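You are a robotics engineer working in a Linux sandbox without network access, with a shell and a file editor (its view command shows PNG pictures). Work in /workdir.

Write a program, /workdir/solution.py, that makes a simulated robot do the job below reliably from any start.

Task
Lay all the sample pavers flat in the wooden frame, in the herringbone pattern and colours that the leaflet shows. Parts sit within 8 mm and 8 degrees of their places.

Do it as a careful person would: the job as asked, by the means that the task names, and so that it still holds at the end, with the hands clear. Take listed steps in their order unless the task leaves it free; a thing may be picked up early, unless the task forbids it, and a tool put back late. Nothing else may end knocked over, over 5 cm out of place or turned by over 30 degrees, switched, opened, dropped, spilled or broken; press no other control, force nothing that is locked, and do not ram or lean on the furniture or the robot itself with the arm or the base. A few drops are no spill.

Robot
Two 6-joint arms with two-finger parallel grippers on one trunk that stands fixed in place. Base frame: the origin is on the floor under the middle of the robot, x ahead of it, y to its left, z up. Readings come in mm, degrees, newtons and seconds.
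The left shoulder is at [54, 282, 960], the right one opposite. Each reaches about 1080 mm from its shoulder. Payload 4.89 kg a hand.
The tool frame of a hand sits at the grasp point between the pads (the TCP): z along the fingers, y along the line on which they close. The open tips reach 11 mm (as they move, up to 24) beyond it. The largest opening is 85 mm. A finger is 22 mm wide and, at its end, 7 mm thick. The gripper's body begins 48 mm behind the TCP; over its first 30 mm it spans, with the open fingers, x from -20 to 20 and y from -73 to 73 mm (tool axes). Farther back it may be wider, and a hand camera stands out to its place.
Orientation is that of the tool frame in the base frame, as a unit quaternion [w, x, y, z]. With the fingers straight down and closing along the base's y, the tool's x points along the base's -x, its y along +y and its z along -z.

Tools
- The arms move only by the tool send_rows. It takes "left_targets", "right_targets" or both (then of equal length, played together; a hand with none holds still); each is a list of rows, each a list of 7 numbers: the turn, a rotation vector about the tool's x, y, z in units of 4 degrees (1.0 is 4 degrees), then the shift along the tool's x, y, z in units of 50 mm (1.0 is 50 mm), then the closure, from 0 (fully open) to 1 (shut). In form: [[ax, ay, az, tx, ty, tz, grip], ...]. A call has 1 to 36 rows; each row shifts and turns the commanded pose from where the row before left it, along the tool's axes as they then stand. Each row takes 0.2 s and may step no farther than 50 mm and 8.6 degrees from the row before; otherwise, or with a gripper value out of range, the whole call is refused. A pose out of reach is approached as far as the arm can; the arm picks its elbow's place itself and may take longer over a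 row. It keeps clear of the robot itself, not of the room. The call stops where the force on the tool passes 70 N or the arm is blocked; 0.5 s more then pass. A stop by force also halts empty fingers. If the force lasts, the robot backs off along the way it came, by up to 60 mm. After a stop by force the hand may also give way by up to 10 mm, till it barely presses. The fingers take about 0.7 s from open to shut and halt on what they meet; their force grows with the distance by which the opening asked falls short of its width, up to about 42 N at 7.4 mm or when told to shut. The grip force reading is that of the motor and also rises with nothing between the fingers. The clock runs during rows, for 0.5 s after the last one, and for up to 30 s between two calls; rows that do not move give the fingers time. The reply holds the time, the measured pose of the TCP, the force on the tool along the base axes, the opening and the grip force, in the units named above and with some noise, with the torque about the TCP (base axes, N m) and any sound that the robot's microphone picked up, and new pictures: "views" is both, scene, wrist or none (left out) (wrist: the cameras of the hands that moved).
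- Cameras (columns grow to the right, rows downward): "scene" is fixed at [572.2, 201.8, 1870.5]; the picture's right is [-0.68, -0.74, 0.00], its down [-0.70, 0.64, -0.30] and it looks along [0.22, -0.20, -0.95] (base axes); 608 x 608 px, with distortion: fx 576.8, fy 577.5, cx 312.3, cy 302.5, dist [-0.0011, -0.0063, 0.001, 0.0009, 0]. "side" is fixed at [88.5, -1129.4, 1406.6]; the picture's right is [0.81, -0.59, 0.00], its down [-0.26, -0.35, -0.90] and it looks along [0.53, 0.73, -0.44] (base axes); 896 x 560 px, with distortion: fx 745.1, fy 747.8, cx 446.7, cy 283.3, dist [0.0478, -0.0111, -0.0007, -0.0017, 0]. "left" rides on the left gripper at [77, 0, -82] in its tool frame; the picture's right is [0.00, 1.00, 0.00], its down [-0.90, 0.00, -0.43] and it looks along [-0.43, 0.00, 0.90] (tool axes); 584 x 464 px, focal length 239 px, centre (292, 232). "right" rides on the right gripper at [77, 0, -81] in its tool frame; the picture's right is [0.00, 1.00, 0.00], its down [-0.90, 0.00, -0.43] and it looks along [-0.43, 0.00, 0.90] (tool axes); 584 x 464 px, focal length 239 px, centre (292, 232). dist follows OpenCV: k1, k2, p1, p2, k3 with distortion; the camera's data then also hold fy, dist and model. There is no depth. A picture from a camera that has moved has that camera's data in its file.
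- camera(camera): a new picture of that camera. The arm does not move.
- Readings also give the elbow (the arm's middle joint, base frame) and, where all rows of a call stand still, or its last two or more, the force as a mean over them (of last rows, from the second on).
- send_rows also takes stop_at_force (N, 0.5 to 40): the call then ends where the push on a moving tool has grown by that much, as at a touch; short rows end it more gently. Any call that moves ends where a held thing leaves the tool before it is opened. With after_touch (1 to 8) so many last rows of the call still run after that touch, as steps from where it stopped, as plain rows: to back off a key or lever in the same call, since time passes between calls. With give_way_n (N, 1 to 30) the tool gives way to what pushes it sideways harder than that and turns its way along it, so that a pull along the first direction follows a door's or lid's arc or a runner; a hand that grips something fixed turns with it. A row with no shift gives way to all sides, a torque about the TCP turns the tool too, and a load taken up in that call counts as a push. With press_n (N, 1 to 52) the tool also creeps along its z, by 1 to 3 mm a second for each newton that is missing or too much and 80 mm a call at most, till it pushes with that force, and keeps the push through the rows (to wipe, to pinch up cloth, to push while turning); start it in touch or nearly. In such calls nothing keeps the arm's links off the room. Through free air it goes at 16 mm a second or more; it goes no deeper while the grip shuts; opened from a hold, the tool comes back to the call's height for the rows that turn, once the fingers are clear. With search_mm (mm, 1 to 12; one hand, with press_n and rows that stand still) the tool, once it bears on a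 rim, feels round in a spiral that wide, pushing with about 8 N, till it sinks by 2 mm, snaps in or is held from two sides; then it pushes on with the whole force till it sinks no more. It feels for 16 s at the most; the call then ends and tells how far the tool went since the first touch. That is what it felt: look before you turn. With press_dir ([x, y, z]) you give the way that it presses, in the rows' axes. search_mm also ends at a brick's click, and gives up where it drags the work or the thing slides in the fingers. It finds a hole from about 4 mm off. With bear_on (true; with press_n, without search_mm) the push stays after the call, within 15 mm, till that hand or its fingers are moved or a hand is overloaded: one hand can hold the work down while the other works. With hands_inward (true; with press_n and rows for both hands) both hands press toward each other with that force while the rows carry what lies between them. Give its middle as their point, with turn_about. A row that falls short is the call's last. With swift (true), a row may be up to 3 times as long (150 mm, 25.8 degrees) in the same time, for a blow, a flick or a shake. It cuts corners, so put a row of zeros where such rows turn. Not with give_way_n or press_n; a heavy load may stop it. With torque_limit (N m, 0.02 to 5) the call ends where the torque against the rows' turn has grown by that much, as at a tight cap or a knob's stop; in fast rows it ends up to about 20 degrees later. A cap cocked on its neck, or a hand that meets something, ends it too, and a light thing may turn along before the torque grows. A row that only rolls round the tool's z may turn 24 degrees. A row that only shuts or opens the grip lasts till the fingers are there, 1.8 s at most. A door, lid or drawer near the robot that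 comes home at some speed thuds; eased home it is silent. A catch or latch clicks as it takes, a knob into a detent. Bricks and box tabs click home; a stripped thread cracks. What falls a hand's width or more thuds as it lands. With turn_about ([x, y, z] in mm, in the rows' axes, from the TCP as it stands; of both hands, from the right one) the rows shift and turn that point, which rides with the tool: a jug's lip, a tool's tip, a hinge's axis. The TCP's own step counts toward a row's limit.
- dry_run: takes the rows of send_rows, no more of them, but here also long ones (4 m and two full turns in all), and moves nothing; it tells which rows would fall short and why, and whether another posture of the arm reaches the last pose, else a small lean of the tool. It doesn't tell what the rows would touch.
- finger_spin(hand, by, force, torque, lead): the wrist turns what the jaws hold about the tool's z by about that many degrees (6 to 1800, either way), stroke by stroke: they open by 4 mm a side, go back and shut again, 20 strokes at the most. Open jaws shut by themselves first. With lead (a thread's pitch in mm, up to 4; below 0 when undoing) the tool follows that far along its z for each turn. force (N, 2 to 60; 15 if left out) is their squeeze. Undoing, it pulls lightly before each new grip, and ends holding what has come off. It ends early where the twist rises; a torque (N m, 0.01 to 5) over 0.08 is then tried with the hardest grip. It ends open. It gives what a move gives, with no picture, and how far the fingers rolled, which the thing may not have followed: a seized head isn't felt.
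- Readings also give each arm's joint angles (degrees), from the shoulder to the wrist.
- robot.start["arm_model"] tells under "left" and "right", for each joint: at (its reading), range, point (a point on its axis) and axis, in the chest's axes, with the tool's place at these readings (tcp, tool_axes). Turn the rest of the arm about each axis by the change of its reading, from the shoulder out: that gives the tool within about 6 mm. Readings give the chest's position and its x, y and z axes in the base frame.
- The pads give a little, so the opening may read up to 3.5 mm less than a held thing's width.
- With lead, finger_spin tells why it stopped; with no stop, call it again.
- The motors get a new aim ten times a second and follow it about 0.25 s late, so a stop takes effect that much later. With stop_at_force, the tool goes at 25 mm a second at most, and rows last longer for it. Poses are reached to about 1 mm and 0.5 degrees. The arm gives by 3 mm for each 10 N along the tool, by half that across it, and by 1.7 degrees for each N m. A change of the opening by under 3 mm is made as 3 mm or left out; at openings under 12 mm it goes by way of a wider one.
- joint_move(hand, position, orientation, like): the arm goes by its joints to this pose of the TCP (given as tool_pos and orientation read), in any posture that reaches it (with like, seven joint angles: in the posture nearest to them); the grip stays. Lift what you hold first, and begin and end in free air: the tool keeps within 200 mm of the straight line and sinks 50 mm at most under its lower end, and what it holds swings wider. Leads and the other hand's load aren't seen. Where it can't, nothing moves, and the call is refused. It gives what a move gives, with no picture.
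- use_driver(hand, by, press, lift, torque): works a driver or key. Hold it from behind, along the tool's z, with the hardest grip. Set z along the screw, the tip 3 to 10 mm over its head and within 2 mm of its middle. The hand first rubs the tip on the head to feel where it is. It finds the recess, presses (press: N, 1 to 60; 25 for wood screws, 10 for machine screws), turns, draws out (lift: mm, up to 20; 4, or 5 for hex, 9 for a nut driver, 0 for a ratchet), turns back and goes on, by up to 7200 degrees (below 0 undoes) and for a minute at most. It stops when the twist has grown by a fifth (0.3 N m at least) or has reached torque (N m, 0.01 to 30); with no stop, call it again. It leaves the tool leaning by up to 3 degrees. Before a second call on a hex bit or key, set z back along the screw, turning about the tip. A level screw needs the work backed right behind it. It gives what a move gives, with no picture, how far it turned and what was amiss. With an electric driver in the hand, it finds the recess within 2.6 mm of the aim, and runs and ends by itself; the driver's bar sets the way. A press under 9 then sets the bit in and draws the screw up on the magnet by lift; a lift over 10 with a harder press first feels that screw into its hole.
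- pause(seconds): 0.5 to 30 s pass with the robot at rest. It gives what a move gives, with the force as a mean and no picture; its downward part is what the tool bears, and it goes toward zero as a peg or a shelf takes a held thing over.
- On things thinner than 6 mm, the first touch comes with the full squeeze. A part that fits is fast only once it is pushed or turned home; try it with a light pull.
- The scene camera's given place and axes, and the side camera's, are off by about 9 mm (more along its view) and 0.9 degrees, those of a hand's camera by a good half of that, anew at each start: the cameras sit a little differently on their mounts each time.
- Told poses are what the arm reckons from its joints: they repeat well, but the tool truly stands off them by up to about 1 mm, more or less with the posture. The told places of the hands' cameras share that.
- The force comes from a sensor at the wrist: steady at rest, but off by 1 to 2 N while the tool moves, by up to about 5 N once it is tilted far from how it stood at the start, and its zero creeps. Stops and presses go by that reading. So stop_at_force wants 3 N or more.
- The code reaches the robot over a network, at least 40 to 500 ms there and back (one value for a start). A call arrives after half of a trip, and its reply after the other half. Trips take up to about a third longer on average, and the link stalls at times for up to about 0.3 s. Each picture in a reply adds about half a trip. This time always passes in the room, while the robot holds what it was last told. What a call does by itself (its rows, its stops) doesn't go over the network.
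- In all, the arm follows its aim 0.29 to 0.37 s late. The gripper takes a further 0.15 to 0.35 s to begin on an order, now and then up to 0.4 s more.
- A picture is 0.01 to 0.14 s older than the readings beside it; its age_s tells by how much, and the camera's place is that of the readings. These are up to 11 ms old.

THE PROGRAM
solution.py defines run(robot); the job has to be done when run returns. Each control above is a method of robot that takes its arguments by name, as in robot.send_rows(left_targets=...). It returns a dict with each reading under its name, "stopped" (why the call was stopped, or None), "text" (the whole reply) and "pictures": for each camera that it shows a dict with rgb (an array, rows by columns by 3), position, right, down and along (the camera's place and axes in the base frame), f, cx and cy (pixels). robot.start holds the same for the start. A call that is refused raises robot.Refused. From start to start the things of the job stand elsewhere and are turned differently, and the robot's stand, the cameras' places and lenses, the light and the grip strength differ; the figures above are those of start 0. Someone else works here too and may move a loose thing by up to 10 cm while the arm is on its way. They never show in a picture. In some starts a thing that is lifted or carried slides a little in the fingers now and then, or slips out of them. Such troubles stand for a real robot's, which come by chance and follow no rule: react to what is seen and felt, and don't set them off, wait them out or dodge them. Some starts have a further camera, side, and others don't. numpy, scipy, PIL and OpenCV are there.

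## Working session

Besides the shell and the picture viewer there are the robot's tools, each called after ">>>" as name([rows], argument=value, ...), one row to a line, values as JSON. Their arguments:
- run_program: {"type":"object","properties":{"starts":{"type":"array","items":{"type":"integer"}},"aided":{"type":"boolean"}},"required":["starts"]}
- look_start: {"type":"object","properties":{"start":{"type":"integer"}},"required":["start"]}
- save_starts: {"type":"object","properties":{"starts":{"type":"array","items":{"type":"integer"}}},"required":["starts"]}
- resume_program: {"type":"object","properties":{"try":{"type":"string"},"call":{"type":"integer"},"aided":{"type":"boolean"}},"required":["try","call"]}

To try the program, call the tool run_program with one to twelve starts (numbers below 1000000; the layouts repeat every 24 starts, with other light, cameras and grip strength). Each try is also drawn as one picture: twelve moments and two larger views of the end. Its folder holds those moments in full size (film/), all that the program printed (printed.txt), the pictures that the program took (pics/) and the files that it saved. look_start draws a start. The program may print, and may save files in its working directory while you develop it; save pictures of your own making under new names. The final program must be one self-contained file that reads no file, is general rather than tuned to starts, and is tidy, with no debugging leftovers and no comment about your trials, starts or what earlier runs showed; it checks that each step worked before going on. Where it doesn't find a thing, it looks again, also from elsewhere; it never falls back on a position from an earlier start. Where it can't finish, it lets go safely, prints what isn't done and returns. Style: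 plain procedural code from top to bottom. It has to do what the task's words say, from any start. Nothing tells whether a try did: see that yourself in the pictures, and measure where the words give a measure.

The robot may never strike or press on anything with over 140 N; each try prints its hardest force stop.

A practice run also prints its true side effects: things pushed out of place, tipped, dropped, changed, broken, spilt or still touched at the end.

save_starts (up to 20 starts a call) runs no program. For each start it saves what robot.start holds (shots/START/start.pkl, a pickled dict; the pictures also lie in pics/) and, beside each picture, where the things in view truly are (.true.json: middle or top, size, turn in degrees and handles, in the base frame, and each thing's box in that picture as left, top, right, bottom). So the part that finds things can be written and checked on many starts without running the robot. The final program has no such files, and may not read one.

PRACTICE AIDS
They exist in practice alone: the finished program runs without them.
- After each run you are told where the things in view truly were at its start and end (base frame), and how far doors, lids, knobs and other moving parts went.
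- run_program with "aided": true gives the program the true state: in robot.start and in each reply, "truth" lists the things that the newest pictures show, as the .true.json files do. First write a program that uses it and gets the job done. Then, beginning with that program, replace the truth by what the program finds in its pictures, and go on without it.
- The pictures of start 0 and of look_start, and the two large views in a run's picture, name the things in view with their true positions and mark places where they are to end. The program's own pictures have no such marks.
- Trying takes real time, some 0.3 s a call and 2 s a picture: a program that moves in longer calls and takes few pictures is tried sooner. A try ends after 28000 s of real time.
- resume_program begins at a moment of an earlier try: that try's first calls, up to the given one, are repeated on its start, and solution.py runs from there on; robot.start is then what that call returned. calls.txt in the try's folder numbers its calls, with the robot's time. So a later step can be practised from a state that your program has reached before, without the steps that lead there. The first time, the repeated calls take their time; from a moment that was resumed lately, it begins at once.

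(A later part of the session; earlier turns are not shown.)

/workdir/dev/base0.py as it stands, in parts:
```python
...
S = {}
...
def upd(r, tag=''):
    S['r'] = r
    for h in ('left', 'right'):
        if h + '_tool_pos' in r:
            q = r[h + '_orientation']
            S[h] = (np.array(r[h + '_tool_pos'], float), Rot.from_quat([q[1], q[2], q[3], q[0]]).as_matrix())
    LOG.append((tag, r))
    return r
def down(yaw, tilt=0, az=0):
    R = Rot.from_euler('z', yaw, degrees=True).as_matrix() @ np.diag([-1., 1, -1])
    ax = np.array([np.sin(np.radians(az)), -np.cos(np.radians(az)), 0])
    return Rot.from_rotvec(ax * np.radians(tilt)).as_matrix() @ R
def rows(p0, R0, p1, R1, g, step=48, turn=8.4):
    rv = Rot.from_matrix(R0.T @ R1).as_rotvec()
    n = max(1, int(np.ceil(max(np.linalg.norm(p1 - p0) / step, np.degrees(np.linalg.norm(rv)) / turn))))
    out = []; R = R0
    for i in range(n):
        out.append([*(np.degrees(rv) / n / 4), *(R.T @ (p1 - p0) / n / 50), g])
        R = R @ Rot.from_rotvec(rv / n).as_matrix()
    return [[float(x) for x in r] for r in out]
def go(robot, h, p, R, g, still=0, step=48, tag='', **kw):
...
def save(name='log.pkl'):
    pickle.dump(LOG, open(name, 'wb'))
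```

```bash
cd /workdir; ls -R runs/003_start0 | head -80; grep -v "^\[{" runs/003_start0/printed.txt | cut -c1-260 | tail -n +3
```

```text
runs/003_start0:
calls.txt
film
film.png
log.pkl
pics
printed.txt
solution.py

runs/003_start0/film:
00_0s.png
01_6s.png
02_20s.png
03_28s.png
04_34s.png
05_45s.png
06_51s.png
07_65s.png
08_71s.png
09_78s.png
10_92s.png
11_96s.png

runs/003_start0/pics:
000_left.json
000_left.png
000_right.json
000_right.png
000_scene.json
000_scene.png
000_side.json
000_side.png
002_right.json
002_right.png
005_right.json
005_right.png
006_right.json
006_right.png
007_right.json
007_right.png
009_right.json
009_right.png
012_right.json
012_right.png
013_right.json
013_right.png
047_right.json
047_right.png
048_right.json
048_right.png
050_right.json
050_right.png
051_right.json
051_right.png
052_right.json
052_right.png
052_scene.json
052_scene.png
053_right.json
053_right.png
055_right.json
055_right.png
057_right.json
057_right.png
058_right.json
058_right.png
 t 2.4 pos [ 398.9  599.6 1049.9] err [-1.1 -0.4 -0.1] [-0.34 -0.11  0.  ] w 85.2 gf 0.1 F [0.0, 0.2, 0.1] q [-48.5, -17.2, 0.0, 118.0, 100.7, 89.7, -48.5] None
time: 2.4
left_tool_pos: [398.9, 599.6, 1049.9]
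left_orientation: [0.001, 0.0, 1.0, -0.003]
left_contact_force: [0.0, 0.2, 0.1]
left_wrist_torque: [-0.01, 0.0, 0.01]
left_gripper_width: 85.2
left_grasp_force: 0.1
left_joint angles: [-48.5, -17.2, 0.0, 118.0, 100.7, 89.7, -48.5]
left_elbow: [-18.0, 321.1, 1366.1]
right_tool_pos: [513.1, -225.5, 1078.7]
right_orientation: [0.0, 0.0, 1.0, 0.0]
right_contact_force: [-0.1, 0.4, 0.0]
right_wrist_torque: [-0.06, -0.02, 0.0]
right_gripper_width: 85.2
right_grasp_force: 0.0
right_joint angles: [7.4, -1.7, 0.0, 101.1, 99.5, 90.0, 7.5]
right_elbow: [46.9, -415.0, 1385.0]
left joints allow a turn about the tool's z of: [120.0, -220.0]
chest position: [-0.1, 0.1, 960.0]
chest axes: [[1.0, 0.0001, 0.0], [-0.0001, 1.0, -0.0001], [0.0, 0.0001, 1.0]]
dict_keys(['stopped', 'text', 'time', 'left_tool_pos', 'left_orientation', 'left_contact_force', 'left_wrist_torque', 'left_gripper_width', 'left_grasp_force', 'left_joint angles', 'left_elbow', 'right_tool_pos', 'right_orientation', 'right_contact_force', 'ri
a t 5.6 pos [800.3 -60.8 950.8] err [ 0.3 -0.8  0.8] [ 0.   -0.11  0.  ] w 85.2 gf 0.0 F [-0.2, 0.6, -0.4] q [16.5, 49.3, 0.0, 47.2, 96.6, 90.0, 16.5] None
a2 t 6.7 pos [799.5 -60.2 949.8] err [-0.5 -0.2 -0.2] [0. 0. 0.] w 85.2 gf 0.1 F [-0.3, -0.2, -0.2] q [16.6, 49.3, 0.0, 47.4, 96.7, 90.0, 16.6] None
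taken dict_keys(['stopped', 'text', 'taken', 'truth', 'pictures'])
b t 9.5 pos [780.7 -58.5 849.7] err [ 0.7  1.5 -0.3] [0. 0. 0.] w 85.2 gf 0.1 F [0.2, -0.2, 0.3] q [17.1, 50.5, 0.0, 60.2, 110.8, 90.0, 17.1] None
c t 13.0 pos [ 779.6 -160.2  849.6] err [-0.4 -0.2 -0.4] [ 0.16 -0.    0.  ] w 85.2 gf 0.1 F [0.1, 0.4, -0.2] q [9.7, 44.9, 0.0, 70.8, 115.7, 89.9, -80.2] None
d t 16.2 pos [779.5 -60.4 899.3] err [-0.5 -0.4 -0.7] [0.02 0.23 0.02] w 85.2 gf 0.1 F [0.4, 0.0, -0.2] q [16.9, 48.0, 0.0, 57.3, 105.0, 89.9, -153.1] None
d1 t 20.1 pos [780.1 -60.2 899.7] err [ 0.1 -0.2 -0.3] [-0.21 -0.09 -0.08] w 85.2 gf 0.1 F [-0.1, 0.1, 0.3] q [17.0, 48.0, 0.0, 57.3, 105.2, 90.2, -27.8] None
e t 24.6 pos [780.2 -60.2 899.5] err [ 0.2 -0.2 -0.5] [ 0.   -0.16 -0.  ] w 85.2 gf 0.0 F [0.1, 0.3, 0.1] q [17.0, 48.0, 0.0, 57.3, 105.3, 90.0, 107.0] None
f t 28.3 pos [ 800. -200.  810.] err [0. 0. 0.] [-0.11  0.    0.  ] w 42.8 gf 0.0 F [-0.1, -0.2, -0.1] q [6.6, 48.4, 0.0, 70.7, 119.1, 90.1, 6.5] None
over t 31.1 pos [ 859.7 -419.9  789.4] err [-0.3  0.1 -0.6] [0.   0.11 0.11] w 0.0 gf 34.0 F [0.1, 0.7, 0.2] q [-9.6, 53.4, 0.0, 64.2, 117.5, 90.0, -9.7] None
touch t 32.6 pos [ 859.6 -419.9  787.6] err [-0.4  0.1 47.6] [0.   0.11 0.11] w 0.0 gf 32.0 F [0.4, 0.4, 0.7] q [-9.6, 53.6, 0.0, 64.2, 117.7, 90.0, -9.7] stopped in row 4 (right hand): the force on the tool changed by as much as was asked; the commanded pose 
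time: 32.6
left_tool_pos: [399.2, 599.7, 1050.0]
left_orientation: [0.0, 0.0, 1.0, -0.001]
left_contact_force: [0.3, -0.2, -0.3]
left_wrist_torque: [0.03, 0.05, 0.0]
left_gripper_width: 85.2
left_grasp_force: 0.0
left_joint angles: [-48.3, -17.1, 0.0, 118.0, 100.8, 90.0, -48.3]
left_elbow: [-17.8, 322.0, 1366.0]
right_tool_pos: [859.6, -419.9, 787.6]
right_orientation: [-0.001, -0.001, 1.0, 0.0]
right_contact_force: [0.4, 0.4, 0.7]
right_wrist_torque: [-0.03, 0.07, 0.01]
right_gripper_width: 0.0
right_grasp_force: 32.0
right_joint angles: [-9.6, 53.6, 0.0, 64.2, 117.7, 90.0, -9.7]
right_elbow: [398.0, -470.0, 1211.9]
right joints allow a turn about the tool's z of: [180.0, -160.0]
chest position: [-0.1, -0.0, 960.0]
chest axes: [[1.0, 0.0, 0.0], [0.0, 1.0, 0.0], [0.0, 0.0, 1.0]]
stopped in row 4 (right hand): the force on the tool changed by as much as was asked; the commanded pose now lies on the row's line, as far along as the tool got
  rest [ 859.6 -419.9  787.6] [0.7, 0.2, 0.2]
up t 34.7 pos [ 860.3 -420.5  799.7] err [ 0.3 -0.5 -0.3] [0.   0.11 0.11] w 0.0 gf 34.5 F [0.3, 0.1, -0.5] q [-9.7, 52.8, 0.0, 63.7, 116.5, 90.0, -9.7] None
over t 36.7 pos [ 860.3 -419.1  790.4] err [0.3 0.9 0.4] [0.   0.11 0.11] w 20.8 gf 0.0 F [0.5, -0.1, -0.1] q [-9.6, 53.4, 0.0, 64.1, 117.4, 90.0, -9.6] None
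touch t 38.1 pos [ 860.  -419.2  787.8] err [ 0.   0.8 47.8] [0.   0.11 0.11] w 20.8 gf 0.1 F [0.4, 0.1, 1.0] q [-9.6, 53.6, 0.0, 64.1, 117.6, 90.0, -9.6] stopped in row 4 (right hand): the force on the tool changed by as much as was asked; the commanded pose 
time: 38.1
left_tool_pos: [399.2, 599.7, 1050.0]
left_orientation: [0.0, 0.0, 1.0, -0.001]
left_contact_force: [0.1, -0.4, -0.1]
left_wrist_torque: [0.05, 0.0, 0.01]
left_gripper_width: 85.2
left_grasp_force: 0.0
left_joint angles: [-48.3, -17.1, 0.0, 118.0, 100.8, 90.0, -48.3]
left_elbow: [-17.8, 322.0, 1366.0]
right_tool_pos: [860.0, -419.2, 787.8]
right_orientation: [-0.001, -0.001, 1.0, 0.0]
right_contact_force: [0.4, 0.1, 1.0]
right_wrist_torque: [-0.01, 0.1, 0.02]
right_gripper_width: 20.8
right_grasp_force: 0.1
right_joint angles: [-9.6, 53.6, 0.0, 64.1, 117.6, 90.0, -9.6]
right_elbow: [399.0, -470.2, 1211.9]
right joints allow a turn about the tool's z of: [180.0, -160.0]
chest position: [-0.1, -0.0, 960.0]
chest axes: [[1.0, 0.0, 0.0], [0.0, 1.0, 0.0], [0.0, 0.0, 1.0]]
stopped in row 4 (right hand): the force on the tool changed by as much as was asked; the commanded pose now lies on the row's line, as far along as the tool got
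  rest [ 860.  -419.2  787.8] [0.4, 0.0, 0.4]
up t 40.2 pos [ 860.1 -420.6  799.6] err [ 0.1 -0.6 -0.4] [ 0.34 -0.34 -0.34] w 20.8 gf 0.1 F [0.1, 0.3, -0.3] q [-9.8, 52.6, 0.0, 64.2, 117.0, 89.6, -9.4] None
over t 42.2 pos [ 859.5 -419.8  790.4] err [-0.5  0.2  0.4] [-0.11  0.    0.23] w 40.0 gf 0.1 F [0.1, -0.2, 0.1] q [-9.6, 53.3, 0.0, 64.2, 117.5, 90.1, -9.8] None
touch t 43.9 pos [ 859.4 -419.7  786. ] err [-0.6  0.3 46. ] [-0.23  0.11  0.23] w 40.0 gf 0.2 F [0.0, 0.4, 1.1] q [-9.6, 53.6, 0.0, 64.3, 117.9, 90.2, -9.7] stopped in row 5 (right hand): the force on the tool changed by as much as was asked; the commanded po
time: 43.9
left_tool_pos: [399.2, 599.6, 1050.0]
left_orientation: [0.0, 0.0, 1.0, -0.001]
left_contact_force: [0.1, 0.1, -0.1]
left_wrist_torque: [-0.02, 0.02, 0.01]
left_gripper_width: 85.2
left_grasp_force: 0.0
left_joint angles: [-48.3, -17.1, 0.0, 118.0, 100.8, 90.0, -48.3]
left_elbow: [-17.8, 322.0, 1366.0]
right_tool_pos: [859.4, -419.7, 786.0]
right_orientation: [-0.001, -0.002, 1.0, -0.002]
right_contact_force: [0.0, 0.4, 1.1]
right_wrist_torque: [-0.09, 0.05, 0.01]
right_gripper_width: 40.0
right_grasp_force: 0.2
right_joint angles: [-9.6, 53.6, 0.0, 64.3, 117.9, 90.2, -9.7]
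right_elbow: [398.9, -469.9, 1211.9]
right joints allow a turn about the tool's z of: [180.0, -160.0]
chest position: [-0.1, -0.0, 960.0]
chest axes: [[1.0, 0.0, 0.0], [0.0, 1.0, 0.0], [0.0, 0.0, 1.0]]
stopped in row 5 (right hand): the force on the tool changed by as much as was asked; the commanded pose now lies on the row's line, as far along as the tool got
  rest [ 859.4 -419.7  786. ] [0.5, 0.3, 0.3]
up t 45.9 pos [ 860.1 -420.5  799.6] err [ 0.1 -0.5 -0.4] [-0.11  0.   -0.34] w 40.0 gf 0.0 F [-0.1, -0.2, -0.6] q [-9.6, 52.8, 0.0, 63.8, 116.6, 90.1, -9.3] None
over t 47.9 pos [ 860.8 -419.5  790.2] err [0.8 0.5 0.2] [-0.11  0.    0.23] w 60.0 gf 0.1 F [-0.2, -0.1, 0.7] q [-9.6, 53.5, 0.0, 63.9, 117.4, 90.1, -9.7] None
touch t 49.8 pos [ 860.8 -419.8  781.9] err [ 0.8  0.2 41.9] [-0.23  0.11  0.23] w 60.0 gf 0.1 F [0.1, 0.7, 1.4] q [-9.6, 54.1, 0.0, 64.1, 118.2, 90.2, -9.7] stopped in row 6 (right hand): the force on the tool changed by as much as was asked; the commanded po
time: 49.8
left_tool_pos: [399.2, 599.7, 1050.0]
left_orientation: [0.0, 0.0, 1.0, -0.001]
left_contact_force: [0.4, -0.1, 0.0]
left_wrist_torque: [0.02, 0.07, 0.02]
left_gripper_width: 85.2
left_grasp_force: 0.0
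left_joint angles: [-48.3, -17.1, 0.0, 118.0, 100.8, 90.0, -48.3]
left_elbow: [-17.8, 322.0, 1366.0]
right_tool_pos: [860.8, -419.8, 781.9]
right_orientation: [-0.001, -0.002, 1.0, -0.002]
right_contact_force: [0.1, 0.7, 1.4]
right_wrist_torque: [-0.15, 0.04, -0.01]
right_gripper_width: 60.0
right_grasp_force: 0.1
right_joint angles: [-9.6, 54.1, 0.0, 64.1, 118.2, 90.2, -9.7]
right_elbow: [401.1, -470.0, 1209.3]
right joints allow a turn about the tool's z of: [180.0, -160.0]
chest position: [-0.1, -0.0, 960.0]
chest axes: [[1.0, 0.0, 0.0], [0.0, 1.0, 0.0], [0.0, 0.0, 1.0]]
stopped in row 6 (right hand): the force on the tool changed by as much as was asked; the commanded pose now lies on the row's line, as far along as the tool got
  rest [ 860.9 -419.8  782.1] [0.4, 0.8, 1.1]
up t 51.9 pos [ 859.4 -419.8  800.1] err [-0.6  0.2  0.1] [-0.11  0.   -0.34] w 60.0 gf 0.2 F [0.2, 0.5, -0.6] q [-9.6, 52.7, 0.0, 64.0, 116.6, 90.1, -9.2] None
over t 53.9 pos [ 860.3 -420.3  790.1] err [ 0.3 -0.3  0.1] [-0.11  0.11  0.23] w 84.8 gf 0.1 F [0.0, 0.1, 0.5] q [-9.6, 53.5, 0.0, 64.0, 117.4, 90.1, -9.8] None
touch t 59.2 pos [ 860.5 -420.1  751. ] err [ 0.5 -0.1 11. ] [0.   0.11 0.23] w 85.2 gf 0.3 F [-0.2, 0.5, 1.0] q [-9.6, 56.3, 0.0, 64.8, 121.1, 90.1, -9.8] stopped in row 24 (right hand): the force on the tool changed by as much as was asked; the commanded pos
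time: 59.2
left_tool_pos: [399.2, 599.7, 1050.0]
left_orientation: [0.0, 0.0, 1.0, -0.001]
left_contact_force: [0.3, 0.0, 0.5]
left_wrist_torque: [-0.01, 0.04, 0.02]
left_gripper_width: 85.2
left_grasp_force: 0.0
left_joint angles: [-48.3, -17.1, 0.0, 118.0, 100.8, 90.0, -48.3]
left_elbow: [-17.8, 322.0, 1366.0]
right_tool_pos: [860.5, -420.1, 751.0]
right_orientation: [-0.001, -0.002, 1.0, 0.0]
right_contact_force: [-0.2, 0.5, 1.0]
right_wrist_torque: [-0.04, -0.05, 0.0]
right_gripper_width: 85.2
right_grasp_force: 0.3
right_joint angles: [-9.6, 56.3, 0.0, 64.8, 121.1, 90.1, -9.8]
right_elbow: [410.0, -472.0, 1196.1]
right joints allow a turn about the tool's z of: [180.0, -160.0]
chest position: [-0.1, -0.0, 960.0]
chest axes: [[1.0, 0.0, 0.0], [0.0, 1.0, 0.0], [0.0, 0.0, 1.0]]
stopped in row 24 (right hand): the force on the tool changed by as much as was asked; the commanded pose now lies on the row's line, as far along as the tool got
  rest [ 860.5 -420.   751. ] [0.0, 0.2, 0.7]
up t 61.5 pos [ 859.3 -419.9  799.1] err [-0.7  0.1 -0.9] [ 0.34 -0.34 -0.34] w 84.8 gf 0.0 F [0.0, 0.0, 0.0] q [-9.7, 52.6, 0.0, 64.4, 117.1, 89.7, -9.4] None
over t 64.7 pos [ 789.7 -100.2  820.8] err [-0.3 -0.2  0.8] [0.   0.23 0.  ] w 0.0 gf 31.1 F [0.3, 0.1, -0.2] q [14.0, 51.0, 0.0, 63.8, 114.6, 89.9, 13.9] None
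over t 65.7 pos [790.  -99.5 800.3] err [0.  0.5 0.3] [0.   0.23 0.  ] w 0.0 gf 31.7 F [0.2, -0.5, 0.1] q [14.0, 52.4, 0.0, 64.4, 116.6, 89.9, 14.0] None
bed t 69.6 pos [790.2 -99.7 773.8] err [ 0.2  0.3 23.8] [0.   0.23 0.  ] w 0.0 gf 31.4 F [0.2, -0.2, 1.0] q [14.0, 54.3, 0.0, 65.1, 119.2, 89.9, 14.0] stopped in row 16 (right hand): the force on the tool changed by as much as was asked; the commanded pose now
  rest [790.2 -99.7 773.8] [0.1, -0.2, 0.4]
up t 71.8 pos [ 790.  -100.3  850. ] err [ 0.  -0.3  0. ] [-0.23 -0.34  0.  ] w 85.2 gf 0.1 F [0.1, 0.5, -0.6] q [14.1, 49.0, 0.0, 63.0, 112.4, 90.3, 14.1] None
look t 75.6 pos [ 643.2 -220.1  849.4] err [ 0.2 -0.1 -0.6] [-0.09  0.08  0.  ] w 85.2 gf 0.1 F [0.4, 0.7, 0.5] q [6.4, 27.5, 0.0, 101.3, 128.7, 90.0, -89.7] None
down t 77.7 pos [ 642.4 -219.5  775.8] err [-0.6  0.5 -0.2] [ 0.41 -0.06  0.  ] w 59.2 gf 0.0 F [0.1, 0.1, 0.3] q [6.3, 34.4, 0.0, 104.0, 138.4, 89.6, -89.7] None
grip t 79.6 pos [ 643.6 -220.1  776.2] err [ 0.6 -0.1  0.2] [-0.16 -0.01  0.  ] w 40.0 gf 41.4 F [-0.5, 0.4, 2.4] q [6.4, 34.5, 0.0, 103.6, 138.1, 90.2, -89.5] None
lift t 81.2 pos [ 642.7 -220.1  849.9] err [-0.3 -0.1 -0.1] [-0.16 -0.01  0.  ] w 40.0 gf 41.0 F [-0.5, -0.1, -2.0] q [6.4, 27.4, 0.0, 101.3, 128.7, 90.1, -89.6] None
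carry t 85.0 pos [ 820.2 -179.8  829.8] err [ 0.2  0.2 -0.2] [ 0.23  0.11 -0.11] w 40.0 gf 41.3 F [0.0, -0.3, -2.0] q [7.8, 50.4, 0.0, 63.4, 113.8, 89.7, 7.8] None
hover t 86.6 pos [ 820.4 -180.   807.8] err [ 0.4  0.  -0.2] [ 0.   -0.11  0.34] w 40.0 gf 41.2 F [-0.3, 0.2, -1.3] q [7.9, 51.8, 0.0, 64.4, 116.3, 90.0, 7.6] None
set t 90.0 pos [ 820.  -179.9  786. ] err [ 0.   0.1 16. ] [ 0.    0.11 -0.11] w 40.0 gf 41.3 F [0.4, -0.3, 0.5] q [7.8, 53.3, 0.0, 65.0, 118.2, 90.0, 8.0] stopped in row 14 (right hand): the force on the tool changed by as much as was asked; the commanded pos
open t 91.7 pos [ 820.  -179.9  786. ] err [0. 0. 0.] [ 0.    0.11 -0.11] w 51.2 gf 0.1 F [0.4, 0.0, 0.4] q [7.8, 53.3, 0.0, 65.0, 118.2, 90.0, 7.9] None
up t 93.3 pos [ 819.7 -180.   835.9] err [-0.3 -0.1 -0.1] [ 0.    0.11 -0.11] w 85.2 gf 0.0 F [0.3, 0.0, -0.3] q [7.8, 50.0, 0.0, 63.3, 113.2, 90.0, 8.0] None
leaf t 95.5 pos [899.2 -99.5 900.7] err [-0.8  0.5  0.7] [ 0.03 -0.35  0.25] w 85.2 gf 0.0 F [1.7, 0.0, 1.0] q [14.9, 51.1, 0.0, 70.5, 161.0, 99.5, 11.3] None
```

```bash
cd /workdir; cat > dev/mont.py <<'E'
import sys,cv2,numpy as np
def mont(files,out,cols=3,size=None):
    ims=[cv2.imread(f) if isinstance(f,str) else f for f in files]
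    h,w=size or ims[0].shape[:2]
    ims=[cv2.resize(i,(w,h),interpolation=cv2.INTER_AREA) if i.shape[:2]!=(h,w) else i for i in ims]
    while len(ims)%cols: ims.append(np.zeros_like(ims[0]))
    cv2.imwrite(out,np.vstack([np.hstack(ims[r:r+cols]) for r in range(0,len(ims),cols)]))
if __name__=='__main__': mont(sys.argv[3:],sys.argv[1],int(sys.argv[2]))
E
P=runs/003_start0/pics; python3 dev/mont.py v/a.png 3 $P/{002,006,007,009,013,047,048,051,053,055,057,058}_right.png
```

```text
(no output)
```

View /workdir/v/a.png

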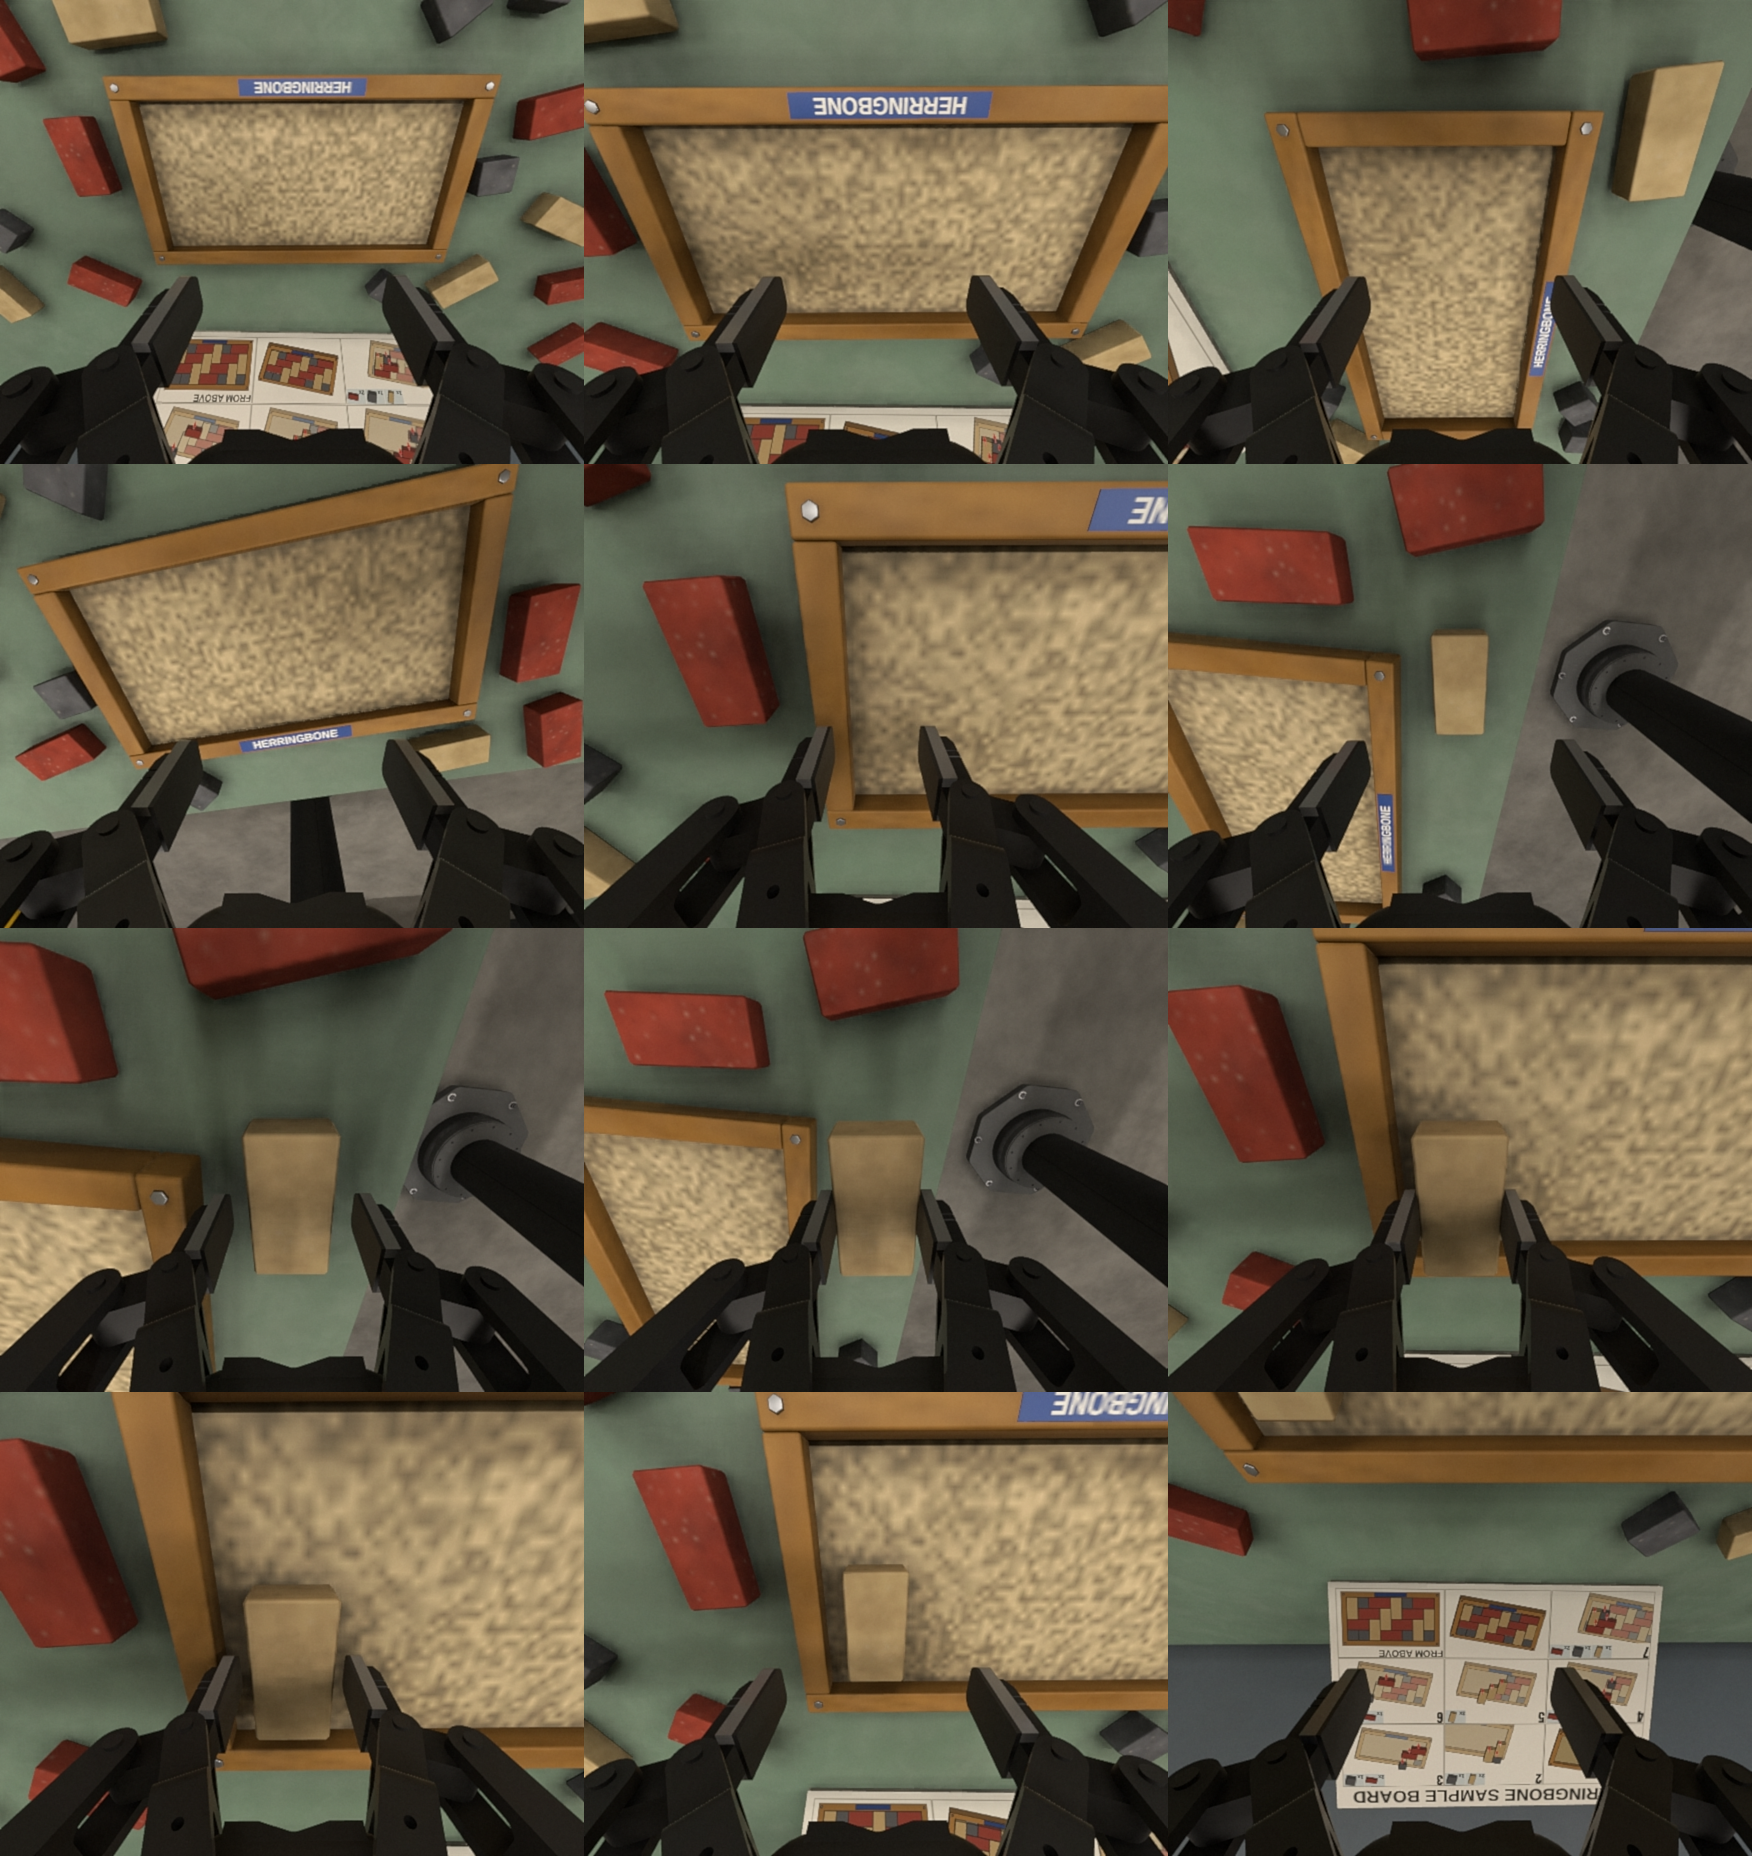

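```bash
cd /workdir; python3 - <<'E'
import cv2,numpy as np,sys
sys.path.insert(0,'dev'); from mont import mont
P='runs/003_start0/pics/'
def z(n,x,y,w=150,h=120,s=4,g=1.3): return np.clip(cv2.resize(cv2.imread(P+n+'_right.png')[y:y+h,x:x+w],None,fx=s,fy=s,interpolation=cv2.INTER_CUBIC)*g,0,255).astype('uint8')
mont([z('013',180,5),z('013',200,290),z('013',45,100),z('053',220,180),z('053',220,260),z('058',160,170),z('048',560-130,0),z('009',10,0),z('009',5,80)],'v/a.png',3)
E
```

```text
(no output)
```

View /workdir/v/a.png

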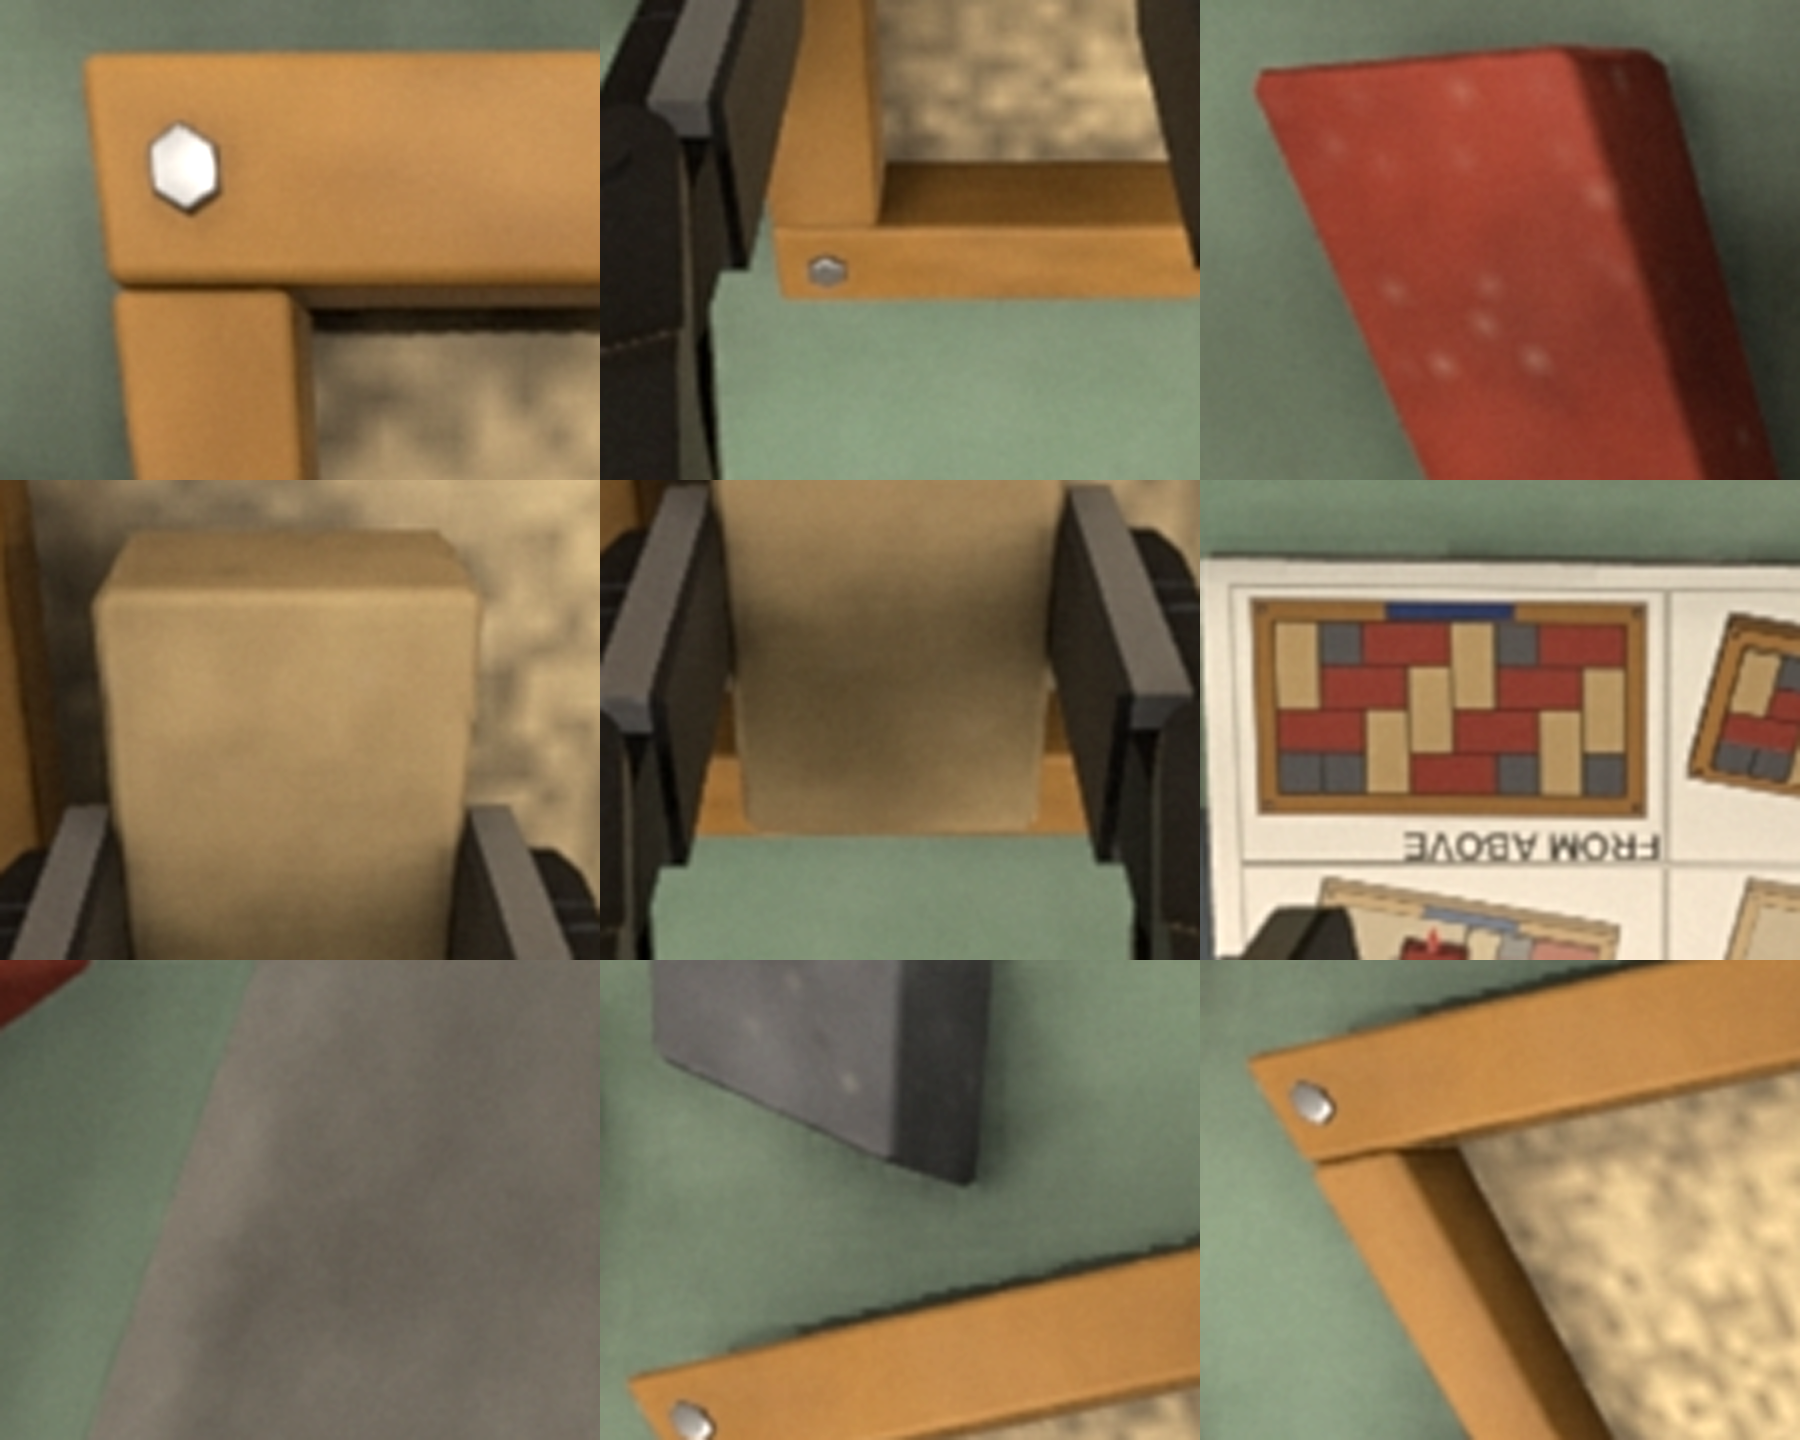

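```bash
cd /workdir; cat > dev/col.py <<'E'
import json,pickle,numpy as np,cv2
np.set_printoptions(precision=2,suppress=True,linewidth=200)
def proj(c,P):
    Q=(np.asarray(P,float)-c['position'])@np.array([c['right'],c['down'],c['along']]).T
    x,y=Q[...,0]/Q[...,2],Q[...,1]/Q[...,2]
    if 'dist' in c:
        k1,k2,p1,p2,k3=c['dist']; r=x*x+y*y; s=1+r*(k1+r*(k2+r*k3))
        x,y=x*s+2*p1*x*y+p2*(r+2*x*x),y*s+p1*(r+2*y*y)+2*p2*x*y
    return np.stack([x*c['f']+c['cx'],y*c.get('fy',c['f'])+c['cy']],-1)
D={}
for s in range(40):
    d=pickle.load(open(f'shots/{s}/start.pkl','rb'))
    T=json.load(open(f'shots/{s}/pics/000_scene.true.json'))['things']
    for n,c in d['pictures'].items():
        im=c['rgb'].astype(float); H,W=im.shape[:2]
        g=np.stack(np.meshgrid(np.arange(620,1100,10),np.arange(-600,500,10),[740]),-1).reshape(-1,3)
        uv=proj(c,g).round().astype(int); ok=(uv>0).all(1)&(uv[:,0]<W)&(uv[:,1]<H)
        px=im[uv[ok,1],uv[ok,0]]; px=px[px.sum(1)>130]
        ch=np.log((px[:,[0,2]]+1)/(px[:,[1]]+1))
        m=np.median(ch,0)
        for k in range(5): sel=np.linalg.norm(ch-m,axis=1)<0.1; m=np.median(ch[sel],0) if sel.any() else m
        tab=np.median(px[sel],0)
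        D.setdefault(('table',n in('left','right')),[]).append([*m,tab[1]])
        for t in T:
            u,v=proj(c,np.array(t['centre'])+[0,0,12]).round().astype(int)
            if 3<u<W-3 and 3<v<H-3:
                p=np.median(im[v-1:v+2,u-1:u+2].reshape(-1,3),0)+1
                D.setdefault((t['name'],n in('left','right')),[]).append([*(np.log(p[[0,2]]/p[1])-m),np.log(p[1]/tab[1])])
for k in sorted(D): print(k,len(D[k]),*[np.percentile(np.array(D[k])[:,i],[0,5,25,50,75,95,100]) for i in range(3)],sep='\n   ')
E
python3 dev/col.py
```

```text
('beige paver', False)
   400
   [-0.17  0.03  0.25  0.27  0.28  0.29  0.73]
   [-0.51 -0.2  -0.17 -0.15 -0.13 -0.01  0.3 ]
   [-1.21 -0.32  0.15  0.24  0.29  0.33  0.39]
('beige paver', True)
   305
   [-0.01  0.16  0.26  0.27  0.28  0.29  0.5 ]
   [-0.82 -0.17 -0.16 -0.14 -0.13  0.08  0.19]
   [-2.39 -1.45  0.21  0.27  0.3   0.34  0.37]
('grey half paver', False)
   400
   [-0.18 -0.01  0.07  0.13  0.14  0.15  0.29]
   [-0.25  0.01  0.1   0.15  0.17  0.19  0.32]
   [-1.31 -0.79 -0.36 -0.29 -0.22  0.02  0.47]
('grey half paver', True)
   270
   [-0.02  0.12  0.13  0.14  0.15  0.19  0.36]
   [-0.09  0.01  0.15  0.16  0.17  0.19  0.23]
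   [-2.15 -1.47 -0.35 -0.28 -0.24 -0.18  0.07]
('red paver', False)
   480
   [-0.18  0.02  0.85  0.91  0.93  0.98  1.17]
   [-0.26 -0.12 -0.08 -0.07 -0.05  0.02  0.3 ]
   [-1.82 -0.86 -0.68 -0.62 -0.56 -0.03  0.73]
('red paver', True)
   336
   [-0.23  0.2   0.87  0.91  0.93  0.96  1.05]
   [-0.19 -0.11 -0.08 -0.07 -0.05  0.02  0.27]
   [-3.17 -1.28 -0.66 -0.6  -0.56 -0.48  0.07]
('table', False)
   80
   [-0.22 -0.17 -0.14 -0.11 -0.08 -0.04  0.12]
   [-0.27 -0.23 -0.2  -0.17 -0.15 -0.1  -0.03]
   [ 98.   103.95 110.75 122.   133.25 160.   211.  ]
('table', True)
   80
   [-0.2  -0.17 -0.14 -0.11 -0.08 -0.03 -0.01]
   [-0.27 -0.24 -0.2  -0.18 -0.15 -0.11 -0.1 ]
   [101.   109.9  123.   132.5  144.   158.25 174.  ]
```

```bash
cd /workdir; cat dev/base0.py > solution.py; cat >> solution.py <<'E'
C = {}
def ol(robot, h, p, R, g, still=0, step=48, tag='', **kw):
    p = np.array(p, float)
    rr = rows(*C[h], p, R, g, step) + [[0, 0, 0, 0, 0, 0, g]] * still
    r = upd(robot.send_rows(**{h + '_targets': rr}, **kw), tag)
    C[h] = (p, R)
    e = np.degrees(Rot.from_matrix(S[h][1] @ R.T).as_rotvec())
    print(tag, p, 'err', S[h][0] - p, e, 'F', r[h + '_contact_force'], r['stopped'])
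    return r
def tr(r, x, y):
    t = min(r['truth'], key=lambda t: np.hypot(t['centre'][0] - x, t['centre'][1] - y)); print('   truth', t['centre'], t['yaw'], t['tilt'])
def run(robot):
    upd(robot.start, 'start')
    h = 'right'; C[h] = S[h]; C['left'] = S['left']
    rng = np.random.default_rng(0)
    for i in range(6):
        p = np.array([790, -100, 830]) + rng.uniform(-1, 1, 3) * [60, 100, 0]; R = down(rng.choice([0, 90]))
        ol(robot, h, p, R, 0.5, tag='move')
        ol(robot, h, p, R, 0.5, tag=' rest')
        ol(robot, h, p - [0, 0, 10], R, 0.5, tag=' down')
        ol(robot, h, p - [0, 0, 30], R, 0.5, step=5, tag=' down')
    p = p - [0, 0, 30]
    for d in [(0.3, 0), (0.3, 0), (0.3, 0), (0.3, 0), (-0.3, 0), (-0.3, 0), (-0.3, 0), (-0.3, 0), (0, .3), (0, .3), (0, .3), (0, -.3), (0, -.3), (0, -.3), (0, -.3)]:
        p = p + [*d, 0]; ol(robot, h, p, R, 0.5, tag='tiny')
    ol(robot, h, [500, -450, 1000], down(0), 0, tag='park')
    h = 'left'
    go(robot, h, [700, 380, 950], down(80), 1, tag='a')
    R = down(160, 30, 0)
    go(robot, h, [900, 386, 900], down(160), 1, tag='a')
    tip = np.array([1068, 388, 775.])
    go(robot, h, tip + [-30, 0, 60] - 24 * R[:, 2], R, 1, tag='b', views='both')
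    go(robot, h, tip - 24 * R[:, 2], R, 1, tag='b', views='both')
    r = go(robot, h, tip - [0, 0, 20] - 24 * R[:, 2], R, 1, tag='touch', step=2, stop_at_force=4)
    r = go(robot, h, S[h][0] - [0, 0, 2], R, 1, tag='press', still=2); tr(r, 1072, 386)
    r = go(robot, h, S[h][0] - [40, 0, 0], R, 1, tag='drag', step=8, still=2, views='both'); tr(r, 1072, 386)
    r = go(robot, h, S[h][0] - [60, 0, 0], R, 1, tag='drag', step=8, press_n=8, press_dir=[float(x) for x in R.T @ [0, 0, -1]], views='both'); tr(r, 1000, 386)
    r = go(robot, h, S[h][0] + [0, 0, 50], R, 1, tag='up', views='both'); tr(r, 1000, 386)
    rr = rows(*S[h], np.array([1100, 386, 790.]), R, 1)
    print(robot.dry_run(left_targets=rr))
    save()
E
```

```text
(no output)
```

>>> run_program(starts=[0], aided=true)

```text
start 0: the program ran to its end; ended at 71 s after 50 calls; force stops 0; side effects: none; picture: runs/004_start0/film.png
truly, at the start (base frame, mm): grey half paver middle [948.0, 73.0, 752.0], turned 56.0 degrees; beige paver middle [643.0, -220.0, 752.0], turned 96.0 degrees; beige paver middle [939.0, 178.0, 752.0], turned -51.0 degrees; grey half paver middle [620.0, 159.0, 752.0], turned -6.0 degrees; red paver middle [935.0, -323.0, 752.0], turned 58.0 degrees; red paver middle [721.0, 222.0, 752.0], turned 104.0 degrees; red paver middle [743.0, 363.0, 752.0], turned 100.0 degrees; red paver middle [766.0, -289.0, 752.0], turned -176.0 degrees; grey half paver middle [752.0, -450.0, 752.0], turned 76.0 degrees; beige paver middle [956.0, -475.0, 752.0], turned 21.0 degrees; beige paver middle [845.0, 280.0, 752.0], turned -112.0 degrees; beige paver middle [733.0, -548.0, 752.0], turned 24.0 degrees; grey half paver middle [789.0, 169.0, 752.0], turned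 -82.0 degrees; grey half paver middle [636.0, 85.0, 752.0], turned -51.0 degrees; red paver middle [1072.0, 386.0, 752.0], turned -40.0 degrees; red paver middle [650.0, -335.0, 752.0], turned 16.0 degrees
truly, at the end (base frame, mm): grey half paver middle [948.0, 73.0, 752.0], turned 56.0 degrees; beige paver middle [643.0, -220.0, 752.0], turned 96.0 degrees; beige paver middle [939.0, 178.0, 752.0], turned -51.0 degrees; grey half paver middle [620.0, 159.0, 752.0], turned -6.0 degrees; red paver middle [935.0, -323.0, 752.0], turned 58.0 degrees; red paver middle [721.0, 222.0, 752.0], turned 104.0 degrees; red paver middle [743.0, 363.0, 752.0], turned 100.0 degrees; red paver middle [766.0, -289.0, 752.0], turned -176.0 degrees; grey half paver middle [752.0, -450.0, 752.0], turned 76.0 degrees; beige paver middle [956.0, -475.0, 752.0], turned 21.0 degrees; beige paver middle [845.0, 280.0, 752.0], turned -112.0 degrees; beige paver middle [733.0, -548.0, 752.0], turned 24.0 degrees; grey half paver middle [789.0, 169.0, 752.0], turned -82.0 degrees; grey half paver middle [636.0, 85.0, 752.0], turned -51.0 degrees; red paver middle [973.0, 387.0, 752.0], turned -39.0 degrees; red paver middle [650.0, -335.0, 752.0], turned 16.0 degrees
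e reaches the last pose from here)', 'left hand would fall short': 'row 4 (row 4: joint 3 at its end (1 is at the shoulder); short by 7.0 mm and 0.0 degrees; no clear posture reaches the last pose from here)', 'truth': [{'name': 'grey half paver', 'centre': [948.0, 73.0, 752.0], 'size': [40.0, 40.0, 24.0], 'yaw': 56.0, 'tilt': 0, 'foot_top_z': [740.0, 764.0]}, {'name': 'beige paver', 'centre': [643.0, -220.0, 752.0], 'size': [82.0, 40.0, 24.0], 'yaw': 96.0, 'tilt': 0, 'foot_top_z': [740.0, 764.0]}, {'name': 'beige paver', 'centre': [939.0, 178.0, 752.0], 'size': [82.0, 40.0, 24.0], 'yaw': -51.0, 'tilt': 0, 'foot_top_z': [740.0, 764.0]}, {'name': 'grey half paver', 'centre': [620.0, 159.0, 752.0], 'size': [40.0, 40.0, 24.0], 'yaw': -6.0, 'tilt': 0, 'foot_top_z': [740.0, 764.0]}, {'name': 'red paver', 'centre': [935.0, -323.0, 752.0], 'size': [82.0, 40.0, 24.0], 'yaw': 58.0, 'tilt': 0, 'foot_top_z': [740.0, 764.0]}, {'name': 'red paver', 'centre': [721.0, 222.0, 752.0], 'size': [82.0, 40.0, 24.0], 'yaw': 104.0, 'tilt': 0, 'foot_top_z': [740.0, 764.0]}, {'name': 'red paver', 'centre': [743.0, 363.0, 752.0], 'size': [82.0, 40.0, 24.0], 'yaw': 100.0, 'tilt': 0, 'foot_top_z': [740.0, 764.0]}, {'name': 'red paver', 'centre': [766.0, -289.0, 752.0], 'size': [82.0, 40.0, 24.0], 'yaw': -176.0, 'tilt': 0, 'foot_top_z': [740.0, 764.0]}, {'name': 'grey half paver', 'centre': [752.0, -450.0, 752.0], 'size': [40.0, 40.0, 24.0], 'yaw': 76.0, 'tilt': 0, 'foot_top_z': [740.0, 764.0]}, {'name': 'beige paver', 'centre': [956.0, -475.0, 752.0], 'size': [82.0, 40.0, 24.0], 'yaw': 21.0, 'tilt': 0, 'foot_top_z': [740.0, 764.0]}, {'name': 'beige paver', 'centre': [845.0, 280.0, 752.0], 'size': [82.0, 40.0, 24.0], 'yaw': -112.0, 'tilt': 0, 'foot_top_z': [740.0, 764.0]}, {'name': 'beige paver', 'centre':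 [733.0, -548.0, 752.0], 'size': [82.0, 40.0, 24.0], 'yaw': 24.0, 'tilt': 0, 'foot_top_z': [740.0, 764.0]}, {'name': 'grey half paver', 'centre': [789.0, 169.0, 752.0], 'size': [40.0, 40.0, 24.0], 'yaw': -82.0, 'tilt': 0, 'foot_top_z': [740.0, 764.0]}, {'name': 'grey half paver', 'centre': [636.0, 85.0, 752.0], 'size': [40.0, 40.0, 24.0], 'yaw': -51.0, 'tilt': 0, 'foot_top_z': [740.0, 764.0]}, {'name': 'red paver', 'centre': [973.0, 387.0, 752.0], 'size': [82.0, 40.0, 24.0], 'yaw': -39.0, 'tilt': 0, 'foot_top_z': [740.0, 764.0]}, {'name': 'red paver', 'centre': [650.0, -335.0, 752.0], 'size': [82.0, 40.0, 24.0], 'yaw': 16.0, 'tilt': 0, 'foot_top_z': [740.0, 764.0]}], 'pictures': {}}
```

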